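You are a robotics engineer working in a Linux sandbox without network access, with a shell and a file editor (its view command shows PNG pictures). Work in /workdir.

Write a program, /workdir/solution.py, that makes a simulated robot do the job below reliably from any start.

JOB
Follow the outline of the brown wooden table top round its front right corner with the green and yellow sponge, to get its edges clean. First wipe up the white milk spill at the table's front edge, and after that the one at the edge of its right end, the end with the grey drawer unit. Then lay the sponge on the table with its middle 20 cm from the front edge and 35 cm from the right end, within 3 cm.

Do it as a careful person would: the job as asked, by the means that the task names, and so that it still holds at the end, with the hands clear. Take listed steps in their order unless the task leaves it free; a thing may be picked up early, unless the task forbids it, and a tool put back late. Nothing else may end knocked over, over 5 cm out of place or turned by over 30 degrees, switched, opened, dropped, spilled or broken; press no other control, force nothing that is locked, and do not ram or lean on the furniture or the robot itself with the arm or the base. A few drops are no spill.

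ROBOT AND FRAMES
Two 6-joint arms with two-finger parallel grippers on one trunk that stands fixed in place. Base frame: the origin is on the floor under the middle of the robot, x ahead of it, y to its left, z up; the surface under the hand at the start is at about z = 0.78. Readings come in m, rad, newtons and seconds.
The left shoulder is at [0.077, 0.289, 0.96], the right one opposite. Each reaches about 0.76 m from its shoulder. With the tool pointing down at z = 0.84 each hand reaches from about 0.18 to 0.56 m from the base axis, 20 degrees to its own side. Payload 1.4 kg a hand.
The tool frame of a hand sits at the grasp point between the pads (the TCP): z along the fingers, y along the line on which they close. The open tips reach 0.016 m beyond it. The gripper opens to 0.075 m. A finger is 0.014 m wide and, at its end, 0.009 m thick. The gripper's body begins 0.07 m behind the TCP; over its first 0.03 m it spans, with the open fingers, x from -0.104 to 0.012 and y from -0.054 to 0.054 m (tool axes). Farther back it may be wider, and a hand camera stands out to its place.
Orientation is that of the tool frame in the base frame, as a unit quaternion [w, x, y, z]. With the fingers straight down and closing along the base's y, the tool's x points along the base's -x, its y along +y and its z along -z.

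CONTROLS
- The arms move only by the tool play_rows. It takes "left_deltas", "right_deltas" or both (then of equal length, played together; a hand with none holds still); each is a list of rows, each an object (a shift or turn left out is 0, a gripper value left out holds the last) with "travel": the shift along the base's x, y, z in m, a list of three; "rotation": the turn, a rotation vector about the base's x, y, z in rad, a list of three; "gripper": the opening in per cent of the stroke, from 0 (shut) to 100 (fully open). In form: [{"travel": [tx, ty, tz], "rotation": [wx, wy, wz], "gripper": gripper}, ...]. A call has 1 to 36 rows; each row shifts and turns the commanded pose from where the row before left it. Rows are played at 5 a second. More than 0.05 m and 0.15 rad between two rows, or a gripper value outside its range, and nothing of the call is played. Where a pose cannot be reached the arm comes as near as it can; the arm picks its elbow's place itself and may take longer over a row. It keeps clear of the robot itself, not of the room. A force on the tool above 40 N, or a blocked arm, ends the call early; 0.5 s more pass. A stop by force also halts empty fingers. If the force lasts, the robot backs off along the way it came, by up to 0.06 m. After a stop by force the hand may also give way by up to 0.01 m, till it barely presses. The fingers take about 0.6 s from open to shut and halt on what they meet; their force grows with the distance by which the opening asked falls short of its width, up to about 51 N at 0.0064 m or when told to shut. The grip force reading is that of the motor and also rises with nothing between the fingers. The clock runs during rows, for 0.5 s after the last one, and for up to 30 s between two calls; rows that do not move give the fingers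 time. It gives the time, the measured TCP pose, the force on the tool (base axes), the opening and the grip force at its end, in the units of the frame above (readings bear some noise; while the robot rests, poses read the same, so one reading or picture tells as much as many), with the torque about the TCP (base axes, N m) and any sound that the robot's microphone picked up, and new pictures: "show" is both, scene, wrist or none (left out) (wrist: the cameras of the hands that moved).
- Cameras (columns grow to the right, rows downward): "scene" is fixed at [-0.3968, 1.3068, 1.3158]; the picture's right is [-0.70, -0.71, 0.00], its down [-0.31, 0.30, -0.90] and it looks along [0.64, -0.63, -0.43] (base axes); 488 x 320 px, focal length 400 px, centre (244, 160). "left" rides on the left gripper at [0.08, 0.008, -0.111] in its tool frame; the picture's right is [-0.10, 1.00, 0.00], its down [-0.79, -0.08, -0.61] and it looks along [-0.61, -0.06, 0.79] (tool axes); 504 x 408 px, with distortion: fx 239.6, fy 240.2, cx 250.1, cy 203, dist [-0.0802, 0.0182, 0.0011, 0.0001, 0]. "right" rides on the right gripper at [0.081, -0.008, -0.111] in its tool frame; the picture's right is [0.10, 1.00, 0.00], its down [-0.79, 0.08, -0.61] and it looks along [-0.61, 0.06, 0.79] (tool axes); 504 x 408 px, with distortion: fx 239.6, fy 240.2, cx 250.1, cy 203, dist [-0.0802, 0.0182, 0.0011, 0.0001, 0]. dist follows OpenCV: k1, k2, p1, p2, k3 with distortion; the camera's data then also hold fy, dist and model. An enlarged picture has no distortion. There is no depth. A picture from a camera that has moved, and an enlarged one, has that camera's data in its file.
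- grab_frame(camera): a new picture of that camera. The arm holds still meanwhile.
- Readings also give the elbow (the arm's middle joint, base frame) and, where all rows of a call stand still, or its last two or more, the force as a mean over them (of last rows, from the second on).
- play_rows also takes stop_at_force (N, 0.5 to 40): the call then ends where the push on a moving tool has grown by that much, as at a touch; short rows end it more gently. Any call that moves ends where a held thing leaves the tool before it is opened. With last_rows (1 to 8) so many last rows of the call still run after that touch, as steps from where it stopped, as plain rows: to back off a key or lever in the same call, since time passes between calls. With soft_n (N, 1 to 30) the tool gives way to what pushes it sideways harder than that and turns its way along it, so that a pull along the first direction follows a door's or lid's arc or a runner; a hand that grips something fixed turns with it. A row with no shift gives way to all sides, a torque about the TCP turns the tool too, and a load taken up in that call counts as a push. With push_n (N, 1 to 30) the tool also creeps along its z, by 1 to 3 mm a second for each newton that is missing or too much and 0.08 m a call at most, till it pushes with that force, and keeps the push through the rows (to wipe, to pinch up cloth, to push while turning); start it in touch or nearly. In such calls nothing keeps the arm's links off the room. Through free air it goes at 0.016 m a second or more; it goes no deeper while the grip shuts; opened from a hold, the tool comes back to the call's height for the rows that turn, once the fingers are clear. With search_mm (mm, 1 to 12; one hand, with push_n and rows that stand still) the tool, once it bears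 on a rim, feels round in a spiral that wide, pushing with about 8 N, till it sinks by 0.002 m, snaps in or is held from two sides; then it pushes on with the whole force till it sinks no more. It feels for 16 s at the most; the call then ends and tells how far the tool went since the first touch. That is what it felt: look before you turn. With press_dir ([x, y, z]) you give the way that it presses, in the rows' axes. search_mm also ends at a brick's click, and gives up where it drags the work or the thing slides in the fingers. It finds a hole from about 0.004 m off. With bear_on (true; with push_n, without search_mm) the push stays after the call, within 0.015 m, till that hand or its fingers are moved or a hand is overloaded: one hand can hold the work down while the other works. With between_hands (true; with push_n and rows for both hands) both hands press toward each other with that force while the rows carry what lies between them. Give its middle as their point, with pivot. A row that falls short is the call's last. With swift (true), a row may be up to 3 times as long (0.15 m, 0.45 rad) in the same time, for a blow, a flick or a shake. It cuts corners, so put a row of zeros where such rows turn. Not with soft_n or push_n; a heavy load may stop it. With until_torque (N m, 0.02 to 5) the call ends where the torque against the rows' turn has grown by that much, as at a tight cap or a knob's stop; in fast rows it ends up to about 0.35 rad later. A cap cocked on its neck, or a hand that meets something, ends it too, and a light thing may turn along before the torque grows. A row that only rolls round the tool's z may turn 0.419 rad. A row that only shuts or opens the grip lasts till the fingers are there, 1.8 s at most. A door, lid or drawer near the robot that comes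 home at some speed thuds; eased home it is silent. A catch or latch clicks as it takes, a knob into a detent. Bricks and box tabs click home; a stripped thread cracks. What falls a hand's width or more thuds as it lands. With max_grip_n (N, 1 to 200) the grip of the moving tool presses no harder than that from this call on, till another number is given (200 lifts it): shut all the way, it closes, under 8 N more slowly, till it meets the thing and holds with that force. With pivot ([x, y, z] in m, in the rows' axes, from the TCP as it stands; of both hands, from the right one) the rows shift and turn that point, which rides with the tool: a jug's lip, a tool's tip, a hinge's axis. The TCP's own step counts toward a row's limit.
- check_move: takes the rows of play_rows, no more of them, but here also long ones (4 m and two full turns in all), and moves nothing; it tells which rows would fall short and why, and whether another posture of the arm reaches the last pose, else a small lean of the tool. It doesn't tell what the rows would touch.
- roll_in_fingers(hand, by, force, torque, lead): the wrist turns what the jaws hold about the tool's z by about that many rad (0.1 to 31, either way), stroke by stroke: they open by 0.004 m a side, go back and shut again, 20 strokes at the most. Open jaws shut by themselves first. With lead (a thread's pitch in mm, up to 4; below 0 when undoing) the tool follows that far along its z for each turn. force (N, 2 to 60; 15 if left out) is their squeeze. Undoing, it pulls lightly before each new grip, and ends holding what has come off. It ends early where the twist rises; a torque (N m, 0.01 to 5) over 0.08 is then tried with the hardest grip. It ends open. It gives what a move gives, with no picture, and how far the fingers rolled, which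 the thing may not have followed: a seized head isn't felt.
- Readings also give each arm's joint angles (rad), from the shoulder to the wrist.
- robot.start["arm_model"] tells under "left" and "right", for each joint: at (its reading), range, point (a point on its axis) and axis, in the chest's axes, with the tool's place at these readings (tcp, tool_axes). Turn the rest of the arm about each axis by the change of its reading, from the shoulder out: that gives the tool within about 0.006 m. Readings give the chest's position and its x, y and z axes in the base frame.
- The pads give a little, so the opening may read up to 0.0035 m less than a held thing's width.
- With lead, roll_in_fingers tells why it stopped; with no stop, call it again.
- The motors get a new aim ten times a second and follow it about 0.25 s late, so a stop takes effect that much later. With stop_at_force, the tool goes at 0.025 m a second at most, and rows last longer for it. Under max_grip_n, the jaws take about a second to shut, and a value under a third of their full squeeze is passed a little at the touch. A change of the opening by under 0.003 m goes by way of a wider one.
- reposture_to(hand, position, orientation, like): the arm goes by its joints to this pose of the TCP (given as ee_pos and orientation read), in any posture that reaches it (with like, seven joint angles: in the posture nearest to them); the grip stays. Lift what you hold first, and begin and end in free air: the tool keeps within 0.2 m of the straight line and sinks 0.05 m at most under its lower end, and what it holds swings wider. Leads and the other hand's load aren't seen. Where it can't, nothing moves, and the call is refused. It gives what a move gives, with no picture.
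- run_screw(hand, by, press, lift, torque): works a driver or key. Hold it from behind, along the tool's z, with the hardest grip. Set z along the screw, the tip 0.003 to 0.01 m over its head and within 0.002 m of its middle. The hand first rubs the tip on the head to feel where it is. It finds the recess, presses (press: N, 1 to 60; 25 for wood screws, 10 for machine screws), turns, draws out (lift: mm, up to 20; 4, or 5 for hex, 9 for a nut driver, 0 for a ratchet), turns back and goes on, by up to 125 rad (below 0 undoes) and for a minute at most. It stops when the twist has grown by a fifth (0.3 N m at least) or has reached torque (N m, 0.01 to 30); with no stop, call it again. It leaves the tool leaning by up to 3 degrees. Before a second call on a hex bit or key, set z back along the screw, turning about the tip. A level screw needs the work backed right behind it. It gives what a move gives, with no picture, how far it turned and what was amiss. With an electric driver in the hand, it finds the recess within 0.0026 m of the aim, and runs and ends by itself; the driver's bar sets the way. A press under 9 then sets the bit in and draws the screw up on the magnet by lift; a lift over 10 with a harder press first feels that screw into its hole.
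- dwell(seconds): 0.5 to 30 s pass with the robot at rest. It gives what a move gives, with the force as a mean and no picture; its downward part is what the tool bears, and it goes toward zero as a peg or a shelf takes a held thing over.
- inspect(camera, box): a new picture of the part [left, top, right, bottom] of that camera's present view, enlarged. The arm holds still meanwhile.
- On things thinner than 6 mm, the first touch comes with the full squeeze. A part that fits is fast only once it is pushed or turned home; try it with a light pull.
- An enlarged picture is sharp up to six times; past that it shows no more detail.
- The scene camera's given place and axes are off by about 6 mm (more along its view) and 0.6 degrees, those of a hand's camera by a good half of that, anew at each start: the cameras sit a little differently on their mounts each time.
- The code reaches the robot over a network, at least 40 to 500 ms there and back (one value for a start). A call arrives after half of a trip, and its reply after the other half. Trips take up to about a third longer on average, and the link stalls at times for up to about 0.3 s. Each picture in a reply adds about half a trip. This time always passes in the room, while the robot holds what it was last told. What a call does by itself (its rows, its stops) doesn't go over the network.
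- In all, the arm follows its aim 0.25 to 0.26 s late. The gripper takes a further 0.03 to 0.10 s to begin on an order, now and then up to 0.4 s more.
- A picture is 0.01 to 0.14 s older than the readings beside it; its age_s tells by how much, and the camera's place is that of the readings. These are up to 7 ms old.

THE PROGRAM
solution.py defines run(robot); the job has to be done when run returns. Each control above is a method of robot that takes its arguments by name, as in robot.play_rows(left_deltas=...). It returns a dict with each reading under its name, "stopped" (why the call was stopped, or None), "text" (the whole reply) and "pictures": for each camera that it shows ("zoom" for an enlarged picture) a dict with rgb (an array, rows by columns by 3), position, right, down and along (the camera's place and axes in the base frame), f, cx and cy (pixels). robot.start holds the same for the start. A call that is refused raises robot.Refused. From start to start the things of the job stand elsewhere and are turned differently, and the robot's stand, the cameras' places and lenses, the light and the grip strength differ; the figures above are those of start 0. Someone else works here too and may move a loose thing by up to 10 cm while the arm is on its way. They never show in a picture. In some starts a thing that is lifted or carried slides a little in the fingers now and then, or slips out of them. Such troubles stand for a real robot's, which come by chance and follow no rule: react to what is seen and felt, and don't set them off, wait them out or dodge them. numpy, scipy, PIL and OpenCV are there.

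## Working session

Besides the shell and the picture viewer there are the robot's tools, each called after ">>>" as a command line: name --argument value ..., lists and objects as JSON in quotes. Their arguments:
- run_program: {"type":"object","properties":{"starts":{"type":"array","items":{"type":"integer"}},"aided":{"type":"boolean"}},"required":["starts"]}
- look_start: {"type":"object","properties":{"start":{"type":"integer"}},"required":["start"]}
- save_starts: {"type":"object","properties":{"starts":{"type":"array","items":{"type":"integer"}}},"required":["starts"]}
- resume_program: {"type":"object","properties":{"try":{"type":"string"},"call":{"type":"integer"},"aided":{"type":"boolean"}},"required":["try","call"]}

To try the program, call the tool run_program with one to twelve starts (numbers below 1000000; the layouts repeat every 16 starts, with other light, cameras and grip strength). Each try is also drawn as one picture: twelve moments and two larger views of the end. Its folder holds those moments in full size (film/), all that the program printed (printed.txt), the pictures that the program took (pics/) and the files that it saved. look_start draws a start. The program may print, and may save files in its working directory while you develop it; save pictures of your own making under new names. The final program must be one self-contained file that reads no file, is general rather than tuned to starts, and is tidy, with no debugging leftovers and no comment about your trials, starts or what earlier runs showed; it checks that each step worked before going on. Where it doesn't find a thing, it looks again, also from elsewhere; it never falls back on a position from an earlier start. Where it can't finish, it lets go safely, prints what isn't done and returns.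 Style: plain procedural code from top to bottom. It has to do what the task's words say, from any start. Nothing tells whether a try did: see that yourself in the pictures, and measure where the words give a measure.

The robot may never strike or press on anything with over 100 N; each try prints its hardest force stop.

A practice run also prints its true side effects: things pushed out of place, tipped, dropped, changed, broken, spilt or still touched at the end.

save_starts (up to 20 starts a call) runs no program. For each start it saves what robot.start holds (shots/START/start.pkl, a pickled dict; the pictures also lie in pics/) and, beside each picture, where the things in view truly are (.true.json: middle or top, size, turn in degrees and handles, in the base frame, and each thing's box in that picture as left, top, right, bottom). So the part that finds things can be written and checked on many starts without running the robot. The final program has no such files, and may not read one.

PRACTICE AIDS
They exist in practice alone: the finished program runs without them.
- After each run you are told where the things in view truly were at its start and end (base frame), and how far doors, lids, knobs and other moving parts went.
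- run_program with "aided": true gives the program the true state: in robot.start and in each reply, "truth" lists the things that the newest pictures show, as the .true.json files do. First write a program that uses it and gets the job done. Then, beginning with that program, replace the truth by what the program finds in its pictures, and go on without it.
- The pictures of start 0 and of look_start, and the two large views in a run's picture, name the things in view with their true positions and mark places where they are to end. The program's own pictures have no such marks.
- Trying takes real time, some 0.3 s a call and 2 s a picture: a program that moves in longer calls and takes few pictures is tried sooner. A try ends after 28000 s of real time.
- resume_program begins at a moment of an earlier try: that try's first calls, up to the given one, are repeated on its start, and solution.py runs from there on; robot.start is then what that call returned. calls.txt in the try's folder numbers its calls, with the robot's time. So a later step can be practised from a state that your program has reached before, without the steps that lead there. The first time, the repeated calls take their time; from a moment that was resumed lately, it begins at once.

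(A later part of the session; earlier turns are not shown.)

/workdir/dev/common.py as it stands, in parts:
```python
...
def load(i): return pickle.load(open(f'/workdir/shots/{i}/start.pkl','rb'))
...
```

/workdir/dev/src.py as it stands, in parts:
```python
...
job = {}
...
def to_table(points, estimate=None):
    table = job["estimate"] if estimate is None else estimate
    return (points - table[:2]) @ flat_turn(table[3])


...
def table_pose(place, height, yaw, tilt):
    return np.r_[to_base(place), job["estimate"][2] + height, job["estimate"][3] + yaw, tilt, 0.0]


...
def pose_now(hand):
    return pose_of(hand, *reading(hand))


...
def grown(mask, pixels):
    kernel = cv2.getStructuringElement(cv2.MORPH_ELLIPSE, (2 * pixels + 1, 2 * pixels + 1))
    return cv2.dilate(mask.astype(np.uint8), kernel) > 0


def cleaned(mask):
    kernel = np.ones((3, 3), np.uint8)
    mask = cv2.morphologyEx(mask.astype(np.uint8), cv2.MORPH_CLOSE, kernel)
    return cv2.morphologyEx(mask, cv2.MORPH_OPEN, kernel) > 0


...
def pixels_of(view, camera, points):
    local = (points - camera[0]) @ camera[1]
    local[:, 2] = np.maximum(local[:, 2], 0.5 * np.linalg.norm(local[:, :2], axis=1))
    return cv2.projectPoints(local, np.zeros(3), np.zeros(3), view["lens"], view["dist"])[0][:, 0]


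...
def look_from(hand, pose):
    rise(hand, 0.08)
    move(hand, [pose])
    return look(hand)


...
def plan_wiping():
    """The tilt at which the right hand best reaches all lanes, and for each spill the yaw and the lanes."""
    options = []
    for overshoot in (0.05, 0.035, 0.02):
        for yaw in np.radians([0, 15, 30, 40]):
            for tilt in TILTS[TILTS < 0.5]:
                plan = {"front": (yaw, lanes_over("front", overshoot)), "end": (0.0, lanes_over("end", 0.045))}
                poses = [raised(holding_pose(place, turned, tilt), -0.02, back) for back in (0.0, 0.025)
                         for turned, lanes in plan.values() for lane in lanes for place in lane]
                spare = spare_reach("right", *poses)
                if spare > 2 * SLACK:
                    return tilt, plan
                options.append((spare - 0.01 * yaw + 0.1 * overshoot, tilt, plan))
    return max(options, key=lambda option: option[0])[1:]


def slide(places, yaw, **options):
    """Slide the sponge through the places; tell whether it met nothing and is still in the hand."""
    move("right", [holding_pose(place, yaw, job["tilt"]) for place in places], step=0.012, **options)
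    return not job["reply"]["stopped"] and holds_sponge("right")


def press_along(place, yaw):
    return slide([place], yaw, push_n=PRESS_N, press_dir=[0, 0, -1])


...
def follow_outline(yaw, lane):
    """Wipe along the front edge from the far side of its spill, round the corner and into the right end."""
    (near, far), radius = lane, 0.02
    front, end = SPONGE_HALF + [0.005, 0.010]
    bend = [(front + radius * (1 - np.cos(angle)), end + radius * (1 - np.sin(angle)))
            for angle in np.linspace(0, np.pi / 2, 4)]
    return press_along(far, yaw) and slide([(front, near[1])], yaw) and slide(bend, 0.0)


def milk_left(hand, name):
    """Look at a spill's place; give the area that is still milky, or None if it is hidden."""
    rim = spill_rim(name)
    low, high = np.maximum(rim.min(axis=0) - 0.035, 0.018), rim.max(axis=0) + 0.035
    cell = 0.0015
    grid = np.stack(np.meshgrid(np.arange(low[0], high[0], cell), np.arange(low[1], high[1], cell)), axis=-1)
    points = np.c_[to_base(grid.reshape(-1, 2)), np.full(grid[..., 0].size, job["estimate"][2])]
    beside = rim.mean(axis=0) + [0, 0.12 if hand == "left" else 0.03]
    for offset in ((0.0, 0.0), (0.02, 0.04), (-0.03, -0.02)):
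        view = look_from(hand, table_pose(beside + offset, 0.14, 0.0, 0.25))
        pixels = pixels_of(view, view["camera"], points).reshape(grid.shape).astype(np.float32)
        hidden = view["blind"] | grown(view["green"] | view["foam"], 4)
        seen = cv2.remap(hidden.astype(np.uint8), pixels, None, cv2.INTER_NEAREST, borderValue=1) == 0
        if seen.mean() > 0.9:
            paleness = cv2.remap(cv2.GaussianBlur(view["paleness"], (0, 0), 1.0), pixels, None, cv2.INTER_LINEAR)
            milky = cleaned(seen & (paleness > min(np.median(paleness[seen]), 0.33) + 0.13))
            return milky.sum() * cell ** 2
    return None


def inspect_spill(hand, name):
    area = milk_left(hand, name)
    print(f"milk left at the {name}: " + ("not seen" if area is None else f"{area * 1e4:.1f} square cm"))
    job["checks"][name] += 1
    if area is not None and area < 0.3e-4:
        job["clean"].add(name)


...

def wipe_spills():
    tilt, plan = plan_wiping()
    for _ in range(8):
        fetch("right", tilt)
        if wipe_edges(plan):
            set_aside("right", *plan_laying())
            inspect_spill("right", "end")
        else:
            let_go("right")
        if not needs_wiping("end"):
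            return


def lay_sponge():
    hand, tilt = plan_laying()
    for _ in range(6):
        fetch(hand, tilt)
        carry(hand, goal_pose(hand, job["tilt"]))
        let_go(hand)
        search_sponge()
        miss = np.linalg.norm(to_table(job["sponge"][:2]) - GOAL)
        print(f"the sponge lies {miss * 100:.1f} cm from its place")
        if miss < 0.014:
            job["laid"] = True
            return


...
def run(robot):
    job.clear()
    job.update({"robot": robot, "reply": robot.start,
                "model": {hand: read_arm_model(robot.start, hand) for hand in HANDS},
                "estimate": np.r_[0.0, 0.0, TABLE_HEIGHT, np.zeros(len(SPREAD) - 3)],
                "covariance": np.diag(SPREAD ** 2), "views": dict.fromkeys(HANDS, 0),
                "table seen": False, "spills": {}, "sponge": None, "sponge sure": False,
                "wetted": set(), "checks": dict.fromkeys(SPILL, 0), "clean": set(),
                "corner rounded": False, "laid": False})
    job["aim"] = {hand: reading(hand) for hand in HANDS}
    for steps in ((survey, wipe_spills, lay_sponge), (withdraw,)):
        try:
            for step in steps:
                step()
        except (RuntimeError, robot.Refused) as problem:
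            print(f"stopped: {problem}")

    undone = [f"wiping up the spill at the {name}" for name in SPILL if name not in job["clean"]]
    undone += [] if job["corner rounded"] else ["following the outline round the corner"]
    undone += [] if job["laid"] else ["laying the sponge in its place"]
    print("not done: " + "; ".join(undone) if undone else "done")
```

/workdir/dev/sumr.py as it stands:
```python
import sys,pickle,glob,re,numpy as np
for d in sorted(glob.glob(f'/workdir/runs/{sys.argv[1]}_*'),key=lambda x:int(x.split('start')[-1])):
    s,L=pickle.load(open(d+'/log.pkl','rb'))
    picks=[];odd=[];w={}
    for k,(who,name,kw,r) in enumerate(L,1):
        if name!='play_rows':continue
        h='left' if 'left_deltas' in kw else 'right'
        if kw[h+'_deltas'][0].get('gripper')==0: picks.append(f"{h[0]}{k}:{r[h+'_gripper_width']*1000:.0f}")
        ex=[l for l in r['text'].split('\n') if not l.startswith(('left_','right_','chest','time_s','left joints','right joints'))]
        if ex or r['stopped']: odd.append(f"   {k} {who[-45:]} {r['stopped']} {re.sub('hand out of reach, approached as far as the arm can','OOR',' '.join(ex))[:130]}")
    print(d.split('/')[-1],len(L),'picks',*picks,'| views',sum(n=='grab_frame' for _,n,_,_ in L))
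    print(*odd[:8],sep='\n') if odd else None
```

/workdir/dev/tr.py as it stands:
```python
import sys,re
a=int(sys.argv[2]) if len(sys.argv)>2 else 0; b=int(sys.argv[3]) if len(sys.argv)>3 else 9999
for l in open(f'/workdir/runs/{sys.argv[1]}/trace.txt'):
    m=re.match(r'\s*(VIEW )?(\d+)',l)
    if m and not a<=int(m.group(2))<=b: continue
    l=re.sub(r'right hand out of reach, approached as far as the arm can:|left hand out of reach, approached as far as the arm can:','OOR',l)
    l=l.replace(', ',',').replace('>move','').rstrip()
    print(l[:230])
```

View /workdir/dev/a.png

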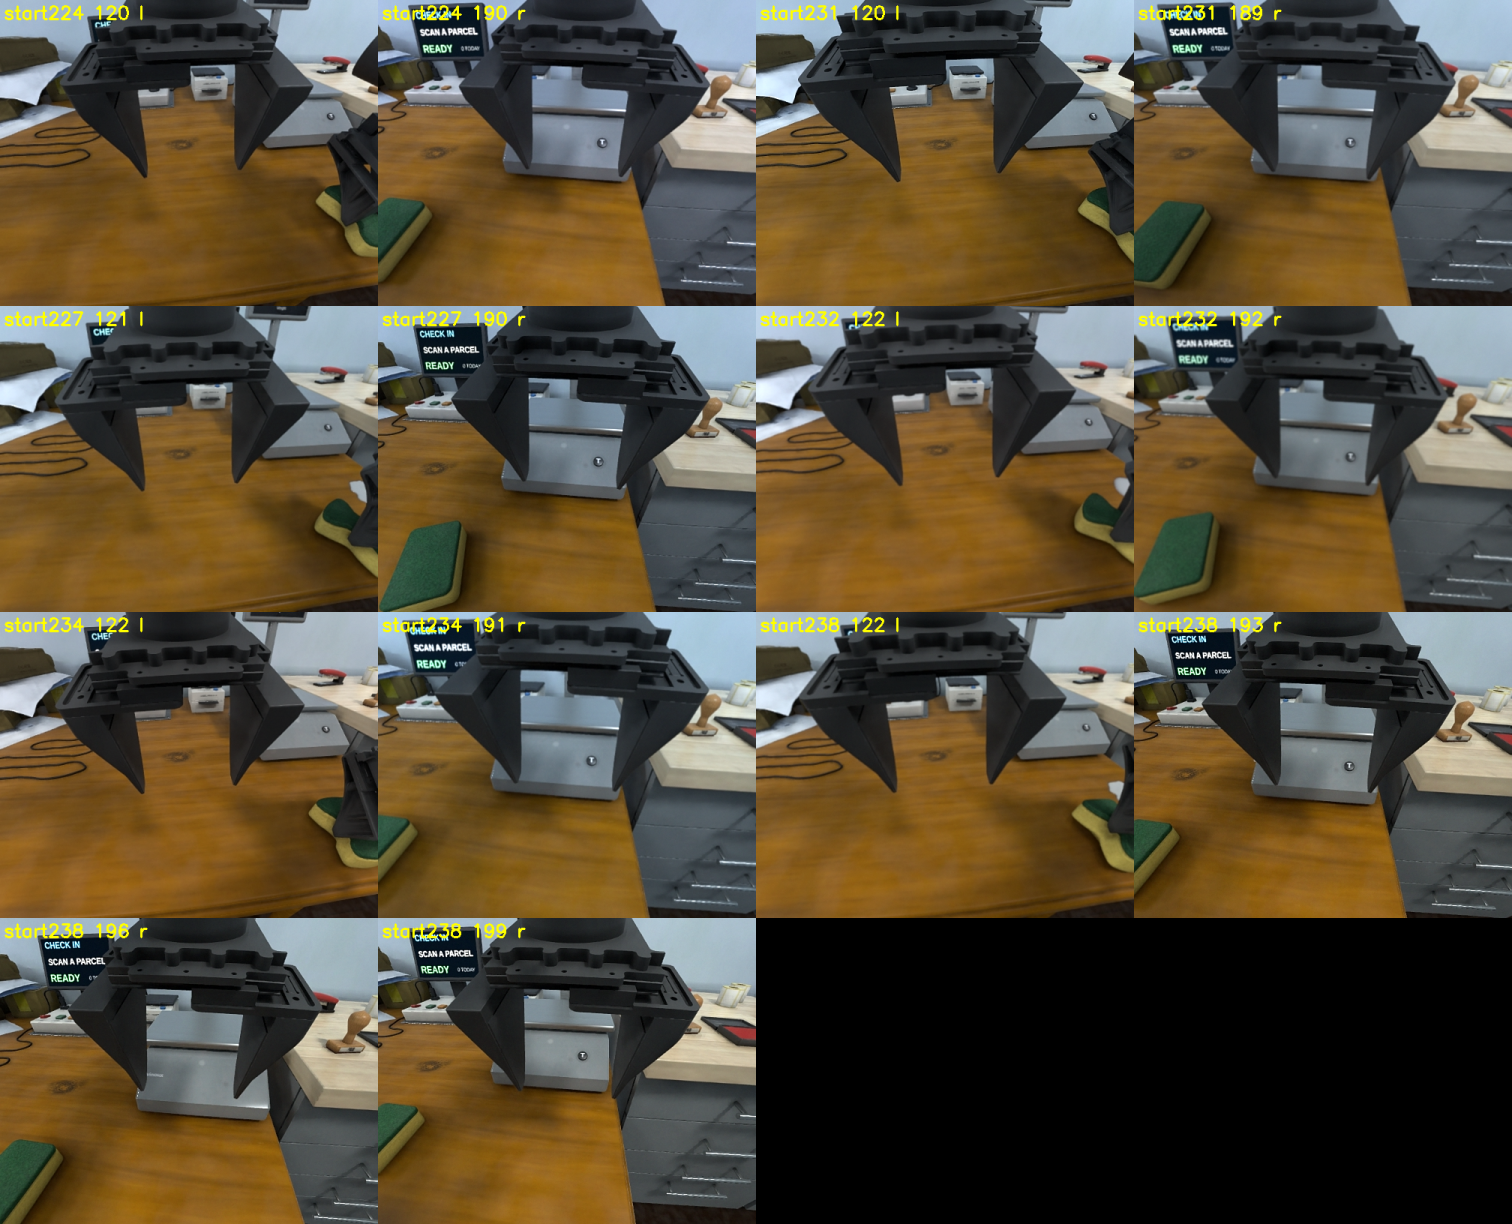

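```bash
cd /workdir/dev && cat hook.py; python - <<'E'
s=open('src.py').read()
old=s[s.index('    beside = rim.mean(axis=0) + [0, 0.12'):s.index('def inspect_spill(')]
new='''    beside = rim.mean(axis=0) + [0, 0.12 if hand == "left" else 0.03]
    covered = milky = np.zeros(grid.shape[:2], bool)
    for offset in ((0.0, 0.0), (0.02, 0.04), (0.0, -0.03), (-0.03, -0.02)):
        view = look_from(hand, table_pose(beside + offset, 0.14, 0.0, 0.25))
        pixels = pixels_of(view, view["camera"], points).reshape(grid.shape).astype(np.float32)
        hidden = view["blind"] | grown(view["green"] | view["foam"], 4)
        seen = cv2.remap(hidden.astype(np.uint8), pixels, None, cv2.INTER_NEAREST, borderValue=1) == 0
        if seen.mean() > 0.5:
            paleness = cv2.remap(cv2.GaussianBlur(view["paleness"], (0, 0), 1.0), pixels, None, cv2.INTER_LINEAR)
            milky = milky | cleaned(seen & (paleness > min(np.median(paleness[seen]), 0.33) + 0.13))
            covered = covered | seen
        if covered.mean() > 0.9:
            return milky.sum() * cell ** 2
    return None


'''
open('src_try.py','w').write(s.replace(old,new))
E
python tr.py 023_start238 186 204
```

```text
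def tr(hand):
    r=job['robot'].grab_frame(camera=hand)
    t=[a for a in r['truth'] if a['name']=='sponge']
    if not t: return np.full(4,np.nan)
    return np.r_[t[0]['centre'],t[0]['top_z']]
def harness():
    global look
    rng=np.random.default_rng(int(abs(job['estimate'][:2].sum())*1e7))
    hand='left';out=open('stats.txt','w')
    look0=look
    log=[]
    def lk(h):
        v=look0(h);p=pose_now(h);sp=job['sponge']
        if job['sponge sure']:
            place,mount=camera_on_tool(v,job['estimate'][ARM[h]])
            ax=v['camera'][1]@mount.T;pos=v['camera'][0]-ax@place
            n=np.array([-np.sin(sp[2]),np.cos(sp[2])]);n*=np.sign(n@ax[:2,1])
            log.append('%.0f:%.1f'%((p[2]-job['estimate'][2]-GRASP_HEIGHT)*1000,(((pos+ax@[0,0,0.016])[:2]-sp[:2])@n)*1000))
        else: log.append('unsure')
        return v
    look=lk
    for k in range(10):
        search_sponge()
        pose=plan_grasp(hand,TILTS);log.clear()
        ok=pick_up(hand,pose)
        print('pick',int(ok),round(np.degrees(pose[4])),'%.1f'%(pose[3]-outward(hand,pose)),*log,job['reply']['left_gripper_width'],file=out,flush=True)
        if not ok: continue
        place=(0.15,0.50) if k%6==0 else (0.10,0.48)
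        for n in range(20):
            yaw=outward(hand,to_base(place))+rng.choice([-1,1])*rng.uniform(0.7,1.5)
            if spare_reach(hand,holding_pose(place,yaw,job['tilt']))>0.01: break
        else: yaw=0
        ok=carry(hand,holding_pose(place,yaw,job['tilt']))
        log.clear();let_go(hand)
        print('  put',*log,file=out)
        if k%6==0:
            b=tr(hand);search_sponge();log.clear();draw_nearer(hand);d=tr(hand)
            print('   drag %.1f'%(yaw-outward(hand,b)),((d-b)[:2]*1000).round().tolist(),d[3],file=out,flush=True)
wipe_spills=harness
lay_sponge=lambda:None
   VIEW 187 right 0.3s table [0.373,-0.3159,0.7778,0.0169] sp True ([0.4918,0.0375,0.0077],[0.1247,0.3514]) true None None
188 327.8 wipe_spills>set_aside>let_go>rise r 2 err [1,2,1] p [0.4991,0.0355,0.8712] F [4.2,4.7,-1.8] w 0.0745 0.1
   VIEW 190 right 0.3s table [0.3731,-0.3159,0.7778,0.0171] sp True ([0.4922,0.0378,3.1474],[0.1251,0.3516]) true None None
191 332.1 wipe_spills>inspect_spill>milk_left>look_from r 9 err [5,2,15] p [0.5296,-0.2142,0.9386] F [-6.2,-0.9,-1.9] w 0.0745 0.1
   VIEW 193 right 0.3s table [0.3725,-0.316,0.7778,0.0161] sp True ([0.4922,0.0378,3.1474],[0.1254,0.3518]) true None None
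194 335.2 wipe_spills>inspect_spill>milk_left>look_from r 2 err [4,0,17] p [0.5485,-0.1764,0.9406] F [-0.8,1.2,0.9] w 0.0745 0.1
   VIEW 196 right 0.3s table [0.3728,-0.3159,0.7778,0.0166] sp True ([0.4922,0.0378,3.1474],[0.1252,0.3517]) true None None
197 338.3 wipe_spills>inspect_spill>milk_left>look_from r 3 err [5,1,8] p [0.5002,-0.236,0.9313] F [9.6,2.3,2.6] w 0.0745 0.1
   VIEW 199 right 0.3s table [0.372,-0.3163,0.7778,0.0155] sp True ([0.4922,0.0378,3.1474],[0.1257,0.3521]) true None None
200 343.4 lay_sponge>fetch>go_to_rest r 10 err [8,-2,10] p [0.2564,-0.4092,0.9824] F [3.6,-0.7,2.1] w 0.0745 0.0
201 347.4 lay_sponge>fetch>pick_up>steer l 16 err [4,0,14] p [0.5022,0.0263,0.9024] F [-7.5,7.1,-1.6] w 0.0749 0.0
   VIEW 203 left 0.2s table [0.372,-0.3162,0.7776,0.0151] sp True ([0.491,0.0351,0.0111],[0.1243,0.3494]) true None None
204 350.3 lay_sponge>fetch>pick_up>steer l 2 err [1,-1,3] p [0.499,0.0225,0.8713] F [0.9,-0.2,1.9] w 0.0749 0.1
END table [0.3716,-0.3149,0.7778,0.0135] {'front': [0.065,0.2989],'end': [0.1506,0.0734]}
END left [-0.2,0.4,1.0,1.8,0.5,-2.7] [-2.4,0.2,1.6,-1.7,-3.3,1.6]
END right [0.0,0.7,0.3,0.2,-2.4,-0.1] [-0.5,0.7,-1.1,0.8,-1.8,-2.5]
```

```bash
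cd /workdir/dev && python - <<'E'
s=open('src_try.py').read()
s=s.replace('beside = rim.mean(axis=0) + [0, 0.12 if hand == "left" else 0.03]','beside = rim.mean(axis=0) + ([0, 0.12] if hand == "left" else [-0.02, 0.03])')
s=s.replace('((0.0, 0.0), (0.02, 0.04), (0.0, -0.03), (-0.03, -0.02))','((0.0, 0.0), (-0.02, -0.02), (0.02, 0.04))')
open('src.py','w').write(s)
E
rm src_try.py
cat > moved.py <<'E'

_plan_fetch=plan_fetch; _n=[0]
def plan_fetch(hand,tilt):
    if _n[0]==0: _n.append(np.random.default_rng(int(abs(job['estimate'][:2].sum())*1e7)))
    _n[0]+=1
    if _n[0]%3!=0 and _n[0]<12:
        rng=_n[1]
        for _ in range(50):
            a=rng.uniform(0,2*np.pi);r=rng.uniform(0.02,0.10)
            s=job['sponge']+[r*np.cos(a),r*np.sin(a),rng.uniform(-0.6,0.6)]
            p=to_table(s[:2])
            if 0.05<p[0]<0.25 and p[1]>0.15: break
        print('FALSIFY',(s-job['sponge']).round(3))
        job['sponge']=s
    return _plan_fetch(hand,tilt)
E
cat src.py wrap.py moved.py > ../solution.py; grep -n "def milk_left" -A 24 src.py
```

```text
835:def milk_left(hand, name):
836-    """Look at a spill's place; give the area that is still milky, or None if it is hidden."""
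837-    rim = spill_rim(name)
838-    low, high = np.maximum(rim.min(axis=0) - 0.035, 0.018), rim.max(axis=0) + 0.035
839-    cell = 0.0015
840-    grid = np.stack(np.meshgrid(np.arange(low[0], high[0], cell), np.arange(low[1], high[1], cell)), axis=-1)
841-    points = np.c_[to_base(grid.reshape(-1, 2)), np.full(grid[..., 0].size, job["estimate"][2])]
842-    beside = rim.mean(axis=0) + ([0, 0.12] if hand == "left" else [-0.02, 0.03])
843-    covered = milky = np.zeros(grid.shape[:2], bool)
844-    for offset in ((0.0, 0.0), (-0.02, -0.02), (0.02, 0.04)):
845-        view = look_from(hand, table_pose(beside + offset, 0.14, 0.0, 0.25))
846-        pixels = pixels_of(view, view["camera"], points).reshape(grid.shape).astype(np.float32)
847-        hidden = view["blind"] | grown(view["green"] | view["foam"], 4)
848-        seen = cv2.remap(hidden.astype(np.uint8), pixels, None, cv2.INTER_NEAREST, borderValue=1) == 0
849-        if seen.mean() > 0.5:
850-            paleness = cv2.remap(cv2.GaussianBlur(view["paleness"], (0, 0), 1.0), pixels, None, cv2.INTER_LINEAR)
851-            milky = milky | cleaned(seen & (paleness > min(np.median(paleness[seen]), 0.33) + 0.13))
852-            covered = covered | seen
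853-        if covered.mean() > 0.9:
854-            return milky.sum() * cell ** 2
855-    return None
856-
857-
858-def inspect_spill(hand, name):
859-    area = milk_left(hand, name)
```

>>> run_program --starts '[2,4,5,9,0,3,7,14]'

```text
start 2: the program ran to its end; ended at 434 s after 272 calls; force stops 0; side effects: none; picture: runs/024_start2/film.png
truly, at the start (base frame, m): sponge middle [0.523, 0.257, 0.796]; table front strip top [0.507, 0.6, 0.78], turned -90.0 degrees
truly, at the end (base frame, m): sponge middle [0.581, 0.078, 0.796]; table front strip top [0.507, 0.6, 0.78], turned -90.0 degrees
truly, parts that move: parcel scale tare button slides from 0 (shut) to 2 (open) mm: -0 at the start, -0 to -0 on the way, -0 at the end; feed key slides from 0 (shut) to 3 (open) mm: -0 at the start, -0 to -0 on the way, -0 at the end
FALSIFY [-0.008  0.052 -0.585]
FALSIFY [-0.034 -0.041  0.169]
FALSIFY [-0.019  0.033 -0.355]
FALSIFY [ 0.044  0.053 -0.532]
milk left at the front: 0.0 square cm
milk left at the end: 0.0 square cm
FALSIFY [-0.002 -0.051  0.463]
FALSIFY [ 0.047  0.041 -0.582]
the sponge lies 0.2 cm from its place
done

start 4: the program ran to its end; ended at 382 s after 260 calls; force stops 0; side effects: none; picture: runs/024_start4/film.png
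truly, at the start (base frame, m): sponge middle [0.524, 0.223, 0.796]; table front strip top [0.457, 0.6, 0.78], turned -90.0 degrees; parcel scale tare button middle [0.626, -0.2, 0.844], slid to -0.0 (shut 0.0, open 0.002)
truly, at the end (base frame, m): sponge middle [0.534, 0.079, 0.796]; table front strip top [0.457, 0.6, 0.78], turned -90.0 degrees
truly, parts that move: parcel scale tare button slides from 0 (shut) to 2 (open) mm: -0 at the start, -0 to -0 on the way, -0 at the end; undo key slides from 0 (shut) to 3 (open) mm: -0 at the start, -0 to -0 on the way, -0 at the end; mode dial turns from -40 (shut) to 40 (open) degrees: -40 at the start, -40 to -40 on the way, -40 at the end; print key slides from 0 (shut) to 3 (open) mm: -0 at the start, -0 to -0 on the way, -0 at the end
FALSIFY [ 0.016 -0.033  0.535]
FALSIFY [-0.006 -0.051  0.468]
FALSIFY [-0.051 -0.069 -0.379]
FALSIFY [ 0.041 -0.021  0.414]
milk left at the front: 0.0 square cm
milk left at the end: 0.0 square cm
FALSIFY [0.031 0.019 0.224]
the sponge lies 0.5 cm from its place
done

start 5: the program ran to its end; ended at 440 s after 280 calls; force stops 0; side effects: none; picture: runs/024_start5/film.png
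truly, at the start (base frame, m): sponge middle [0.563, 0.083, 0.796]; table front strip top [0.457, 0.6, 0.78], turned -90.0 degrees; parcel scale tare button middle [0.626, -0.2, 0.844], slid to -0.0 (shut 0.0, open 0.002)
truly, at the end (base frame, m): sponge middle [0.532, 0.081, 0.796]; table front strip top [0.457, 0.6, 0.78], turned -90.0 degrees; parcel scale tare button middle [0.626, -0.2, 0.844], slid to -0.0 (shut 0.0, open 0.002)
truly, parts that move: parcel scale tare button slides from 0 (shut) to 2 (open) mm: -0 at the start, -0 to -0 on the way, -0 at the end; mode dial turns from -40 (shut) to 40 (open) degrees: -40 at the start, -40 to -40 on the way, -40 at the end; feed key slides from 0 (shut) to 3 (open) mm: -0 at the start, -0 to -0 on the way, -0 at the end; undo key slides from 0 (shut) to 3 (open) mm: -0 at the start, -0 to -0 on the way, -0 at the end
FALSIFY [-0.042 -0.036 -0.407]
FALSIFY [ 0.009 -0.072  0.539]
FALSIFY [-0.046  0.05  -0.497]
FALSIFY [0.054 0.036 0.521]
milk left at the front: 0.0 square cm
milk left at the end: 0.0 square cm
FALSIFY [-0.015  0.044 -0.346]
FALSIFY [-0.02  -0.024  0.367]
the sponge lies 0.3 cm from its place
done

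start 9: the program ran to its end; ended at 395 s after 275 calls; force stops 0; side effects: none; picture: runs/024_start9/film.png
truly, at the start (base frame, m): sponge middle [0.513, 0.282, 0.796]; table front strip top [0.457, 0.6, 0.78], turned -90.0 degrees
truly, at the end (base frame, m): sponge middle [0.531, 0.08, 0.796]; table front strip top [0.457, 0.6, 0.78], turned -90.0 degrees
truly, parts that move: parcel scale tare button slides from 0 (shut) to 2 (open) mm: -0 at the start, -0 to -0 on the way, -0 at the end; undo key slides from 0 (shut) to 3 (open) mm: -0 at the start, -0 to -0 on the way, -0 at the end; print key slides from 0 (shut) to 3 (open) mm: -0 at the start, -0 to -0 on the way, -0 at the end; mode dial turns from -40 (shut) to 40 (open) degrees: -40 at the start, -40 to -40 on the way, -40 at the end; terminal power switch turns from -12 (shut) to 12 (open) degrees: 12 at the start, 12 to 12 on the way, 12 at the end; feed key slides from 0 (shut) to 3 (open) mm: -0 at the start, -0 to -0 on the way, -0 at the end
FALSIFY [-0.07  -0.062  0.317]
FALSIFY [-0.032 -0.078 -0.387]
FALSIFY [-0.02   0.008  0.539]
FALSIFY [-0.061  0.055 -0.232]
milk left at the front: 0.0 square cm
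milk left at the end: 0.0 square cm
FALSIFY [ 0.007  0.068 -0.128]
FALSIFY [-0.072 -0.004  0.548]
the sponge lies 0.3 cm from its place
done

start 0: the program ran to its end; ended at 397 s after 241 calls; force stops 0; side effects: none; picture: runs/024_start0/film.png
truly, at the start (base frame, m): sponge middle [0.34, 0.246, 0.796]; table front strip top [0.407, 0.55, 0.78], turned -90.0 degrees; parcel scale tare button middle [0.576, -0.25, 0.844], slid to -0.0 (shut 0.0, open 0.002); parcel scale middle [0.695, -0.19, 0.97], turned -90.0 degrees
truly, at the end (base frame, m): sponge middle [0.48, 0.024, 0.796]; table front strip top [0.407, 0.55, 0.78], turned -90.0 degrees; parcel scale tare button middle [0.576, -0.25, 0.844], slid to -0.0 (shut 0.0, open 0.002); rubber stamp middle [0.66, -0.46, 0.909], turned -80.0 degrees
truly, parts that move: parcel scale tare button slides from 0 (shut) to 2 (open) mm: -0 at the start, -0 to -0 on the way, -0 at the end; feed key slides from 0 (shut) to 3 (open) mm: -0 at the start, -0 to -0 on the way, -0 at the end
FALSIFY [0.051 0.011 0.256]
FALSIFY [ 0.018 -0.023  0.169]
milk left at the front: 0.0 square cm
milk left at the end: 0.0 square cm
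FALSIFY [ 0.026  0.002 -0.324]
the sponge lies 0.6 cm from its place
done

start 3: the program ran to its end; ended at 380 s after 256 calls; force stops 0; side effects: none; picture: runs/024_start3/film.png
truly, at the start (base frame, m): sponge middle [0.453, 0.228, 0.796]; table front strip top [0.507, 0.65, 0.78], turned -90.0 degrees; parcel scale tare button middle [0.676, -0.15, 0.844], slid to -0.0 (shut 0.0, open 0.002)
truly, at the end (base frame, m): sponge middle [0.583, 0.13, 0.796]; table front strip top [0.507, 0.65, 0.78], turned -90.0 degrees
truly, parts that move: parcel scale tare button slides from 0 (shut) to 2 (open) mm: -0 at the start, -0 to -0 on the way, -0 at the end; feed key slides from 0 (shut) to 3 (open) mm: -0 at the start, -0 to -0 on the way, -0 at the end; mode dial turns from -40 (shut) to 40 (open) degrees: -40 at the start, -40 to -40 on the way, -40 at the end
FALSIFY [-0.002 -0.043  0.354]
FALSIFY [-0.01   0.019  0.109]
milk left at the front: 0.0 square cm
milk left at the end: 0.0 square cm
FALSIFY [-0.022  0.045 -0.33 ]
FALSIFY [ 0.015  0.019 -0.234]
the sponge lies 0.5 cm from its place
done

start 7: the program ran to its end; ended at 402 s after 258 calls; force stops 0; side effects: none; picture: runs/024_start7/film.png
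truly, at the start (base frame, m): sponge middle [0.396, 0.225, 0.796]; table front strip top [0.407, 0.6, 0.78], turned -90.0 degrees; parcel scale middle [0.695, -0.14, 0.97], turned -90.0 degrees
truly, at the end (base frame, m): sponge middle [0.482, 0.079, 0.796]; table front strip top [0.407, 0.6, 0.78], turned -90.0 degrees; rubber stamp middle [0.66, -0.41, 0.909], turned -80.0 degrees; ink pad middle [0.68, -0.55, 0.878], turned -90.0 degrees
truly, parts that move: parcel scale tare button slides from 0 (shut) to 2 (open) mm: -0 at the start, -0 to -0 on the way, -0 at the end; feed key slides from 0 (shut) to 3 (open) mm: -0 at the start, -0 to -0 on the way, -0 at the end; mode dial turns from -40 (shut) to 40 (open) degrees: -40 at the start, -40 to -40 on the way, -40 at the end
FALSIFY [-0.031 -0.095  0.439]
FALSIFY [-0.028 -0.072 -0.399]
FALSIFY [-0.074  0.011  0.029]
FALSIFY [ 0.015 -0.025 -0.334]
milk left at the front: 0.0 square cm
milk left at the end: 0.0 square cm
the sponge lies 0.3 cm from its place
done

start 14: the program ran to its end; ended at 420 s after 257 calls; force stops 0; side effects: none; picture: runs/024_start14/film.png
truly, at the start (base frame, m): sponge middle [0.435, 0.237, 0.796]; table front strip top [0.507, 0.55, 0.78], turned -90.0 degrees
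truly, at the end (base frame, m): sponge middle [0.58, 0.032, 0.796]; table front strip top [0.507, 0.55, 0.78], turned -90.0 degrees
truly, parts that move: parcel scale tare button slides from 0 (shut) to 2 (open) mm: -0 at the start, -0 to -0 on the way, -0 at the end; mode dial turns from -40 (shut) to 40 (open) degrees: -40 at the start, -40 to -40 on the way, -40 at the end
FALSIFY [-0.002  0.066 -0.574]
FALSIFY [ 0.031  0.02  -0.39 ]
FALSIFY [-0.007 -0.019  0.189]
milk left at the front: 0.0 square cm
milk left at the end: 0.0 square cm
FALSIFY [-0.074 -0.01   0.084]
the sponge lies 0.2 cm from its place
done
```

```bash
cd /workdir/dev && python sumr.py 024; python - <<'E'
import glob,pickle,numpy as np
for d in sorted(glob.glob('/workdir/runs/02[34]_*')):
    L=[l for l in open(d+'/trace.txt') if 'follow_outline' in l]
    s,log=pickle.load(open(d+'/log.pkl','rb'))
    F=max(np.linalg.norm(r[h+'_contact_force']) for _,n,_,r in log if n!='grab_frame' for h in('left','right'))
    n=sum('milk_left' in w and k=='grab_frame' for w,k,_,_ in log)
    print(d.split('/')[-1],'maxF %.0f'%F,'looks',n,[l[l.index('err'):l.index(' w ')] for l in L[-1:]])
E
python -m pyflakes src.py; awk 'length>120' src.py
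```

```text
024_start0 241 picks l44:32 r91:41 l213:38 | views 45
024_start2 272 picks l50:35 r110:35 l244:37 | views 55
024_start3 256 picks l47:34 r96:37 l225:35 | views 48
024_start4 260 picks l50:35 r110:36 l232:37 | views 51
024_start5 280 picks l53:34 r117:34 l251:34 | views 57
024_start7 258 picks l52:34 r107:41 l229:39 | views 49
024_start9 275 picks l50:36 r112:30 l247:37 | views 55
024_start14 257 picks l50:36 r98:28 l228:37 | views 49
023_start224 maxF 11 looks 2 ['err [-8, 10, -8] p [0.3405, -0.2642, 0.8022] F [-7.0, 3.3, 6.3]']
023_start225 maxF 13 looks 2 ['err [-5, 7, -12] p [0.3867, -0.2257, 0.7918] F [-4.5, 1.7, 5.6]']
023_start227 maxF 13 looks 2 ['err [-2, 9, -5] p [0.4453, -0.1663, 0.8035] F [-4.8, 1.6, 5.4]']
023_start230 maxF 14 looks 2 ['err [-5, 9, -2] p [0.4394, -0.2198, 0.8035] F [-6.8, 3.2, 7.0]']
023_start231 maxF 13 looks 2 ['err [-5, 7, -8] p [0.3427, -0.2172, 0.8037] F [-5.1, 3.3, 5.0]']
023_start232 maxF 15 looks 2 ['err [-2, 9, -3] p [0.4427, -0.1629, 0.8064] F [-5.0, 1.0, 5.9]']
023_start234 maxF 15 looks 2 ['err [-5, 7, -8] p [0.4441, -0.2714, 0.7975] F [-7.6, 2.6, 7.0]']
023_start235 maxF 14 looks 2 ['err [-5, 8, -5] p [0.3449, -0.2122, 0.8076] F [-2.9, 2.6, 6.2]']
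023_start236 maxF 13 looks 2 ['err [-7, 8, -6] p [0.3383, -0.2176, 0.8041] F [-5.7, 2.6, 6.6]']
023_start237 maxF 16 looks 2 ['err [-1, 9, -10] p [0.3902, -0.1696, 0.7992] F [-7.6, 1.8, 7.8]']
023_start238 maxF 14 looks 4 ['err [-3, 10, 6] p [0.4437, -0.2711, 0.8126] F [-8.2, 2.6, 6.8]']
023_start239 maxF 15 looks 2 ['err [0, 9, -3] p [0.3917, -0.1591, 0.809] F [-5.1, 2.4, 6.7]']
024_start0 maxF 13 looks 2 ['err [-7, 7, -8] p [0.3414, -0.2701, 0.8014] F [-6.7, 3.7, 6.8]']
024_start14 maxF 14 looks 2 ['err [-5, 9, 2] p [0.4419, -0.2699, 0.8095] F [-7.0, 3.2, 5.3]']
024_start2 maxF 14 looks 2 ['err [-3, 11, -4] p [0.4418, -0.2181, 0.7992] F [-5.6, 3.2, 5.7]']
024_start3 maxF 14 looks 2 ['err [-2, 7, -6] p [0.445, -0.1678, 0.8019] F [-6.1, 1.6, 5.4]']
024_start4 maxF 13 looks 2 ['err [-1, 8, -6] p [0.3943, -0.2175, 0.8009] F [-6.7, 2.5, 6.7]']
024_start5 maxF 15 looks 2 ['err [0, 9, -3] p [0.3951, -0.2119, 0.8066] F [-6.0, 2.4, 6.5]']
024_start7 maxF 14 looks 2 ['err [-4, 5, -8] p [0.3445, -0.2201, 0.8028] F [-5.9, 2.5, 4.0]']
024_start9 maxF 13 looks 2 ['err [-4, 9, 5] p [0.3933, -0.2127, 0.8145] F [-7.1, 3.8, 7.7]']
python3.13: No module named pyflakes
```

```bash
cd /workdir/dev && python - <<'E'
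s=open('src.py').read()
def rep(a,b):
    global s
    assert s.count(a)==1,a
    s=s.replace(a,b)
rep('''    return press_along(far, yaw) and slide([(front, near[1])], yaw) and slide(bend, 0.0)
''','''    if not (press_along(far, yaw) and slide([(front, near[1])], yaw) and slide(bend, 0.0)):
        return False
    return np.linalg.norm(to_table(pose_now("right")[:2]) - bend[-1]) < 0.04
''')
rep('''                options.append((spare - 0.01 * yaw + 0.1 * overshoot, tilt, plan))
''','''                liking = 0.1 * overshoot - 0.01 * yaw  # long strokes with the sponge square to the edge
                options.append((spare + liking, tilt, plan))
''')
rep('except (RuntimeError, robot.Refused) as problem:','except (RuntimeError, ValueError, robot.Refused) as problem:')
rep('''def wipe_spills():
''','''def wipe_spills():
    """Wipe both spills, taking the sponge anew if it is lost or if milk is left at the end."""
''')
rep('''def lay_sponge():
''','''def lay_sponge():
    """Lay the sponge on its goal, until a picture shows it there."""
''')
open('src.py','w').write(s)
import ast,re
t=ast.parse(s)
names=[n.name for n in t.body if isinstance(n,ast.FunctionDef)]+[x.id for n in t.body if isinstance(n,ast.Assign) for x in n.targets]
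print('unused',[n for n in names if len(re.findall(r'\b'+n+r'\b',s))<2])
for f in [n for n in t.body if isinstance(n,ast.FunctionDef)]:
    st={x.id for x in ast.walk(f) if isinstance(x,ast.Name) and isinstance(x.ctx,ast.Store)}|{a.arg for a in f.args.args}
    ld={x.id for x in ast.walk(f) if isinstance(x,ast.Name) and isinstance(x.ctx,ast.Load)}
    if st-ld-{'_'}: print(f.name,st-ld)
E
awk 'length>120' src.py; grep -n "#" src.py; cp src.py ../solution.py; cp src.py src_v4.py; wc -l ../solution.py
```

```text
unused ['run']
15:EDGE_PROFILE = ((0.010, -0.001), (0.001, -0.012), (0.001, -0.025))  # inset, height
19:FINGERTIP = (0.003, 0.0026, 0.016)  # in the tool frame; y counts from the pad's face
21:CAMERA = np.array([0.081, 0.0, -0.111])  # in the tool frame
22:SHELF = (0.20, 0.885)  # a hand camera clears the robot's own shelf beyond this x or above this z
28:SLACK = 0.010  # how far an arm has to stay from full stretch
29:TILTS = np.radians([28, 22, 35, 16, 10])  # in order of preference
30:# The stages of coming down on the sponge and of leaving it: a height, and how far aside the hand may be there.
41:# The estimate: the table's corner (x, y, z, yaw), the spills' middles, and for each arm six joint
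42:# offsets, a shift of the hand, and a shift and a turn of the camera on its mount.
48:ACROSS = {"front": 0, "end": 1}  # the table coordinate that runs across each edge
53:# ---------------------------------------------------------------- geometry
104:# ---------------------------------------------------------------- arm model
174:# ---------------------------------------------------------------- motion
264:# ---------------------------------------------------------------- pictures
573:# ---------------------------------------------------------------- finding things
623:# ---------------------------------------------------------------- handling the sponge
676:            set_fingers(hand, 65)  # this also frees foam that has caught on a fingertip
770:# ---------------------------------------------------------------- wiping
796:                liking = 0.1 * overshoot - 0.01 * yaw  # long strokes with the sponge square to the edge
820:        # Pressing bends the arm aside; the lags of a stroke and its return cancel, and that bend is left.
887:# ---------------------------------------------------------------- the job
959 ../solution.py
```

>>> run_program --starts '[1008,1025,1042,1059,1076,1093,1110,1127,1144,1161,1178,1195]'

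```text
start 1008: the program ran to its end; ended at 446 s after 236 calls; force stops 0; side effects: none; picture: runs/025_start1008/film.png
truly, at the start (base frame, m): sponge middle [0.34, 0.246, 0.796]; table front strip top [0.407, 0.55, 0.78], turned -90.0 degrees
truly, at the end (base frame, m): sponge middle [0.482, 0.025, 0.796]; table front strip top [0.407, 0.55, 0.78], turned -90.0 degrees; rubber stamp middle [0.66, -0.46, 0.909], turned -80.0 degrees
truly, parts that move: parcel scale tare button slides from 0 (shut) to 2 (open) mm: -0 at the start, -0 to -0 on the way, -0 at the end; feed key slides from 0 (shut) to 3 (open) mm: -0 at the start, -0 to -0 on the way, -0 at the end
milk left at the front: 0.0 square cm
milk left at the end: 0.0 square cm
the sponge lies 0.3 cm from its place
done

start 1025: the program ran to its end; ended at 356 s after 236 calls; force stops 0; side effects: none; picture: runs/025_start1025/film.png
truly, at the start (base frame, m): sponge middle [0.439, 0.214, 0.796]; table front strip top [0.457, 0.6, 0.78], turned -90.0 degrees
truly, at the end (base frame, m): sponge middle [0.531, 0.078, 0.796]; table front strip top [0.457, 0.6, 0.78], turned -90.0 degrees
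truly, parts that move: parcel scale tare button slides from 0 (shut) to 2 (open) mm: -0 at the start, -0 to -0 on the way, -0 at the end; mode dial turns from -40 (shut) to 40 (open) degrees: -40 at the start, -40 to -40 on the way, -40 at the end; feed key slides from 0 (shut) to 3 (open) mm: -0 at the start, -0 to -0 on the way, -0 at the end
milk left at the front: 0.0 square cm
milk left at the end: 0.0 square cm
the sponge lies 0.6 cm from its place
done

start 1042: the program ran to its end; ended at 380 s after 239 calls; force stops 0; side effects: none; picture: runs/025_start1042/film.png
truly, at the start (base frame, m): sponge middle [0.523, 0.257, 0.796]; table front strip top [0.507, 0.6, 0.78], turned -90.0 degrees; parcel scale tare button middle [0.676, -0.2, 0.844], slid to -0.0 (shut 0.0, open 0.002)
truly, at the end (base frame, m): sponge middle [0.58, 0.079, 0.796]; table front strip top [0.507, 0.6, 0.78], turned -90.0 degrees
truly, parts that move: parcel scale tare button slides from 0 (shut) to 2 (open) mm: -0 at the start, -0 to -0 on the way, -0 at the end; feed key slides from 0 (shut) to 3 (open) mm: -0 at the start, -0 to -0 on the way, -0 at the end
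milk left at the front: 0.0 square cm
milk left at the end: 0.0 square cm
the sponge lies 0.2 cm from its place
done

start 1059: the program ran to its end; ended at 400 s after 240 calls; force stops 0; side effects: none; picture: runs/025_start1059/film.png
truly, at the start (base frame, m): sponge middle [0.453, 0.228, 0.796]; table front strip top [0.507, 0.65, 0.78], turned -90.0 degrees; parcel scale tare button middle [0.676, -0.15, 0.844], slid to -0.0 (shut 0.0, open 0.002)
truly, at the end (base frame, m): sponge middle [0.582, 0.131, 0.796]; table front strip top [0.507, 0.65, 0.78], turned -90.0 degrees
truly, parts that move: parcel scale tare button slides from 0 (shut) to 2 (open) mm: -0 at the start, -0 to -0 on the way, -0 at the end; mode dial turns from -40 (shut) to 40 (open) degrees: -40 at the start, -40 to -40 on the way, -40 at the end; feed key slides from 0 (shut) to 3 (open) mm: -0 at the start, -0 to -0 on the way, -0 at the end
milk left at the front: 0.0 square cm
milk left at the end: 0.0 square cm
the sponge lies 0.4 cm from its place
done

start 1076: the program ran to its end; ended at 351 s after 237 calls; force stops 0; side effects: none; picture: runs/025_start1076/film.png
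truly, at the start (base frame, m): sponge middle [0.524, 0.223, 0.796]; table front strip top [0.457, 0.6, 0.78], turned -90.0 degrees; parcel scale tare button middle [0.626, -0.2, 0.844], slid to -0.0 (shut 0.0, open 0.002)
truly, at the end (base frame, m): sponge middle [0.532, 0.078, 0.796]; table front strip top [0.457, 0.6, 0.78], turned -90.0 degrees
truly, parts that move: parcel scale tare button slides from 0 (shut) to 2 (open) mm: -0 at the start, -0 to -0 on the way, -0 at the end; undo key slides from 0 (shut) to 3 (open) mm: -0 at the start, -0 to -0 on the way, -0 at the end; mode dial turns from -40 (shut) to 40 (open) degrees: -40 at the start, -40 to -40 on the way, -40 at the end; print key slides from 0 (shut) to 3 (open) mm: -0 at the start, -0 to -0 on the way, -0 at the end; feed key slides from 0 (shut) to 3 (open) mm: -0 at the start, -0 to -0 on the way, -0 at the end
milk left at the front: 0.0 square cm
milk left at the end: 0.0 square cm
the sponge lies 0.4 cm from its place
done

start 1093: the program ran to its end; ended at 383 s after 237 calls; force stops 0; side effects: none; picture: runs/025_start1093/film.png
truly, at the start (base frame, m): sponge middle [0.563, 0.083, 0.796]; table front strip top [0.457, 0.6, 0.78], turned -90.0 degrees; parcel scale tare button middle [0.626, -0.2, 0.844], slid to -0.0 (shut 0.0, open 0.002)
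truly, at the end (base frame, m): sponge middle [0.53, 0.08, 0.796]; table front strip top [0.457, 0.6, 0.78], turned -90.0 degrees
truly, parts that move: parcel scale tare button slides from 0 (shut) to 2 (open) mm: -0 at the start, -0 to -0 on the way, -0 at the end; mode dial turns from -40 (shut) to 40 (open) degrees: -40 at the start, -40 to -40 on the way, -40 at the end; undo key slides from 0 (shut) to 3 (open) mm: -0 at the start, -0 to -0 on the way, -0 at the end; feed key slides from 0 (shut) to 3 (open) mm: -0 at the start, -0 to -0 on the way, -0 at the end
milk left at the front: 0.0 square cm
milk left at the end: 0.0 square cm
the sponge lies 0.2 cm from its place
done

start 1110: the program ran to its end; ended at 440 s after 239 calls; force stops 0; side effects: none; picture: runs/025_start1110/film.png
truly, at the start (base frame, m): sponge middle [0.56, 0.115, 0.796]; table front strip top [0.507, 0.6, 0.78], turned -90.0 degrees; parcel scale tare button middle [0.676, -0.2, 0.844], slid to -0.0 (shut 0.0, open 0.002)
truly, at the end (base frame, m): sponge middle [0.582, 0.078, 0.796]; table front strip top [0.507, 0.6, 0.78], turned -90.0 degrees
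truly, parts that move: parcel scale tare button slides from 0 (shut) to 2 (open) mm: -0 at the start, -0 to -0 on the way, -0 at the end; mode dial turns from -40 (shut) to 40 (open) degrees: -40 at the start, -40 to -40 on the way, -40 at the end; feed key slides from 0 (shut) to 3 (open) mm: -0 at the start, -0 to -0 on the way, -0 at the end
milk left at the front: 0.0 square cm
milk left at the end: 0.0 square cm
the sponge lies 0.4 cm from its place
done

start 1127: the program ran to its end; ended at 355 s after 239 calls; force stops 0; side effects: none; picture: runs/025_start1127/film.png
truly, at the start (base frame, m): sponge middle [0.396, 0.225, 0.796]; table front strip top [0.407, 0.6, 0.78], turned -90.0 degrees; parcel scale tare button middle [0.576, -0.2, 0.844], slid to -0.0 (shut 0.0, open 0.002)
truly, at the end (base frame, m): sponge middle [0.482, 0.079, 0.796]; table front strip top [0.407, 0.6, 0.78], turned -90.0 degrees; rubber stamp middle [0.66, -0.41, 0.909], turned -80.0 degrees; ink pad middle [0.68, -0.55, 0.878], turned -90.0 degrees
truly, parts that move: parcel scale tare button slides from 0 (shut) to 2 (open) mm: -0 at the start, -0 to -0 on the way, -0 at the end; feed key slides from 0 (shut) to 3 (open) mm: -0 at the start, -0 to -0 on the way, -0 at the end; mode dial turns from -40 (shut) to 40 (open) degrees: -40 at the start, -40 to -40 on the way, -40 at the end
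milk left at the front: 0.0 square cm
milk left at the end: 0.0 square cm
the sponge lies 0.3 cm from its place
done

start 1144: the program ran to its end; ended at 370 s after 240 calls; force stops 0; side effects: none; picture: runs/025_start1144/film.png
truly, at the start (base frame, m): sponge middle [0.528, 0.312, 0.796]; table front strip top [0.507, 0.65, 0.78], turned -90.0 degrees; parcel scale tare button middle [0.676, -0.15, 0.844], slid to -0.0 (shut 0.0, open 0.002)
truly, at the end (base frame, m): sponge middle [0.58, 0.127, 0.796]; table front strip top [0.507, 0.65, 0.78], turned -90.0 degrees
truly, parts that move: parcel scale tare button slides from 0 (shut) to 2 (open) mm: -0 at the start, -0 to -0 on the way, -0 at the end; feed key slides from 0 (shut) to 3 (open) mm: -0 at the start, -0 to -0 on the way, -0 at the end
milk left at the front: 0.0 square cm
milk left at the end: 0.0 square cm
the sponge lies 0.4 cm from its place
done

start 1161: the program ran to its end; ended at 502 s after 264 calls; force stops 0; side effects: none; picture: runs/025_start1161/film.png
truly, at the start (base frame, m): sponge middle [0.513, 0.282, 0.796]; table front strip top [0.457, 0.6, 0.78], turned -90.0 degrees
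truly, at the end (base frame, m): sponge middle [0.532, 0.08, 0.796]; table front strip top [0.457, 0.6, 0.78], turned -90.0 degrees; parcel scale tare button middle [0.626, -0.2, 0.844], slid to -0.0 (shut 0.0, open 0.002)
truly, parts that move: parcel scale tare button slides from 0 (shut) to 2 (open) mm: -0 at the start, -0 to -0 on the way, -0 at the end; undo key slides from 0 (shut) to 3 (open) mm: -0 at the start, -0 to -0 on the way, -0 at the end; print key slides from 0 (shut) to 3 (open) mm: -0 at the start, -0 to -0 on the way, -0 at the end; mode dial turns from -40 (shut) to 40 (open) degrees: -40 at the start, -40 to -40 on the way, -40 at the end; terminal power switch turns from -12 (shut) to 12 (open) degrees: 12 at the start, 12 to 12 on the way, 12 at the end; feed key slides from 0 (shut) to 3 (open) mm: -0 at the start, -0 to -0 on the way, -0 at the end
milk left at the front: 0.0 square cm
milk left at the end: 0.0 square cm
the sponge lies 0.3 cm from its place
done

start 1178: the program ran to its end; ended at 379 s after 237 calls; force stops 0; side effects: none; picture: runs/025_start1178/film.png
truly, at the start (base frame, m): sponge middle [0.598, 0.152, 0.796]; table front strip top [0.507, 0.55, 0.78], turned -90.0 degrees
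truly, at the end (base frame, m): sponge middle [0.58, 0.027, 0.796]; table front strip top [0.507, 0.55, 0.78], turned -90.0 degrees
truly, parts that move: parcel scale tare button slides from 0 (shut) to 2 (open) mm: -0 at the start, -0 to -0 on the way, -0 at the end; undo key slides from 0 (shut) to 3 (open) mm: -0 at the start, -0 to -0 on the way, -0 at the end; mode dial turns from -40 (shut) to 40 (open) degrees: -40 at the start, -40 to -40 on the way, -40 at the end; print key slides from 0 (shut) to 3 (open) mm: -0 at the start, -0 to -0 on the way, -0 at the end; terminal power switch turns from -12 (shut) to 12 (open) degrees: 12 at the start, 12 to 12 on the way, 12 at the end
milk left at the front: 0.0 square cm
milk left at the end: 0.0 square cm
the sponge lies 0.1 cm from its place
done

start 1195: the program ran to its end; ended at 391 s after 237 calls; force stops 0; side effects: none; picture: runs/025_start1195/film.png
truly, at the start (base frame, m): sponge middle [0.435, 0.181, 0.796]; table front strip top [0.407, 0.6, 0.78], turned -90.0 degrees; parcel scale tare button middle [0.576, -0.2, 0.844], slid to -0.0 (shut 0.0, open 0.002); parcel scale middle [0.695, -0.14, 0.97], turned -90.0 degrees
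truly, at the end (base frame, m): sponge middle [0.482, 0.078, 0.796]; table front strip top [0.407, 0.6, 0.78], turned -90.0 degrees; parcel scale tare button middle [0.576, -0.2, 0.844], slid to -0.0 (shut 0.0, open 0.002); rubber stamp middle [0.66, -0.41, 0.909], turned -80.0 degrees; ink pad middle [0.68, -0.55, 0.878], turned -90.0 degrees
truly, parts that move: parcel scale tare button slides from 0 (shut) to 2 (open) mm: -0 at the start, -0 to -0 on the way, -0 at the end; feed key slides from 0 (shut) to 3 (open) mm: -0 at the start, -0 to -0 on the way, -0 at the end; mode dial turns from -40 (shut) to 40 (open) degrees: -40 at the start, -40 to -40 on the way, -40 at the end
milk left at the front: 0.0 square cm
milk left at the end: 0.0 square cm
the sponge lies 0.4 cm from its place
done
```

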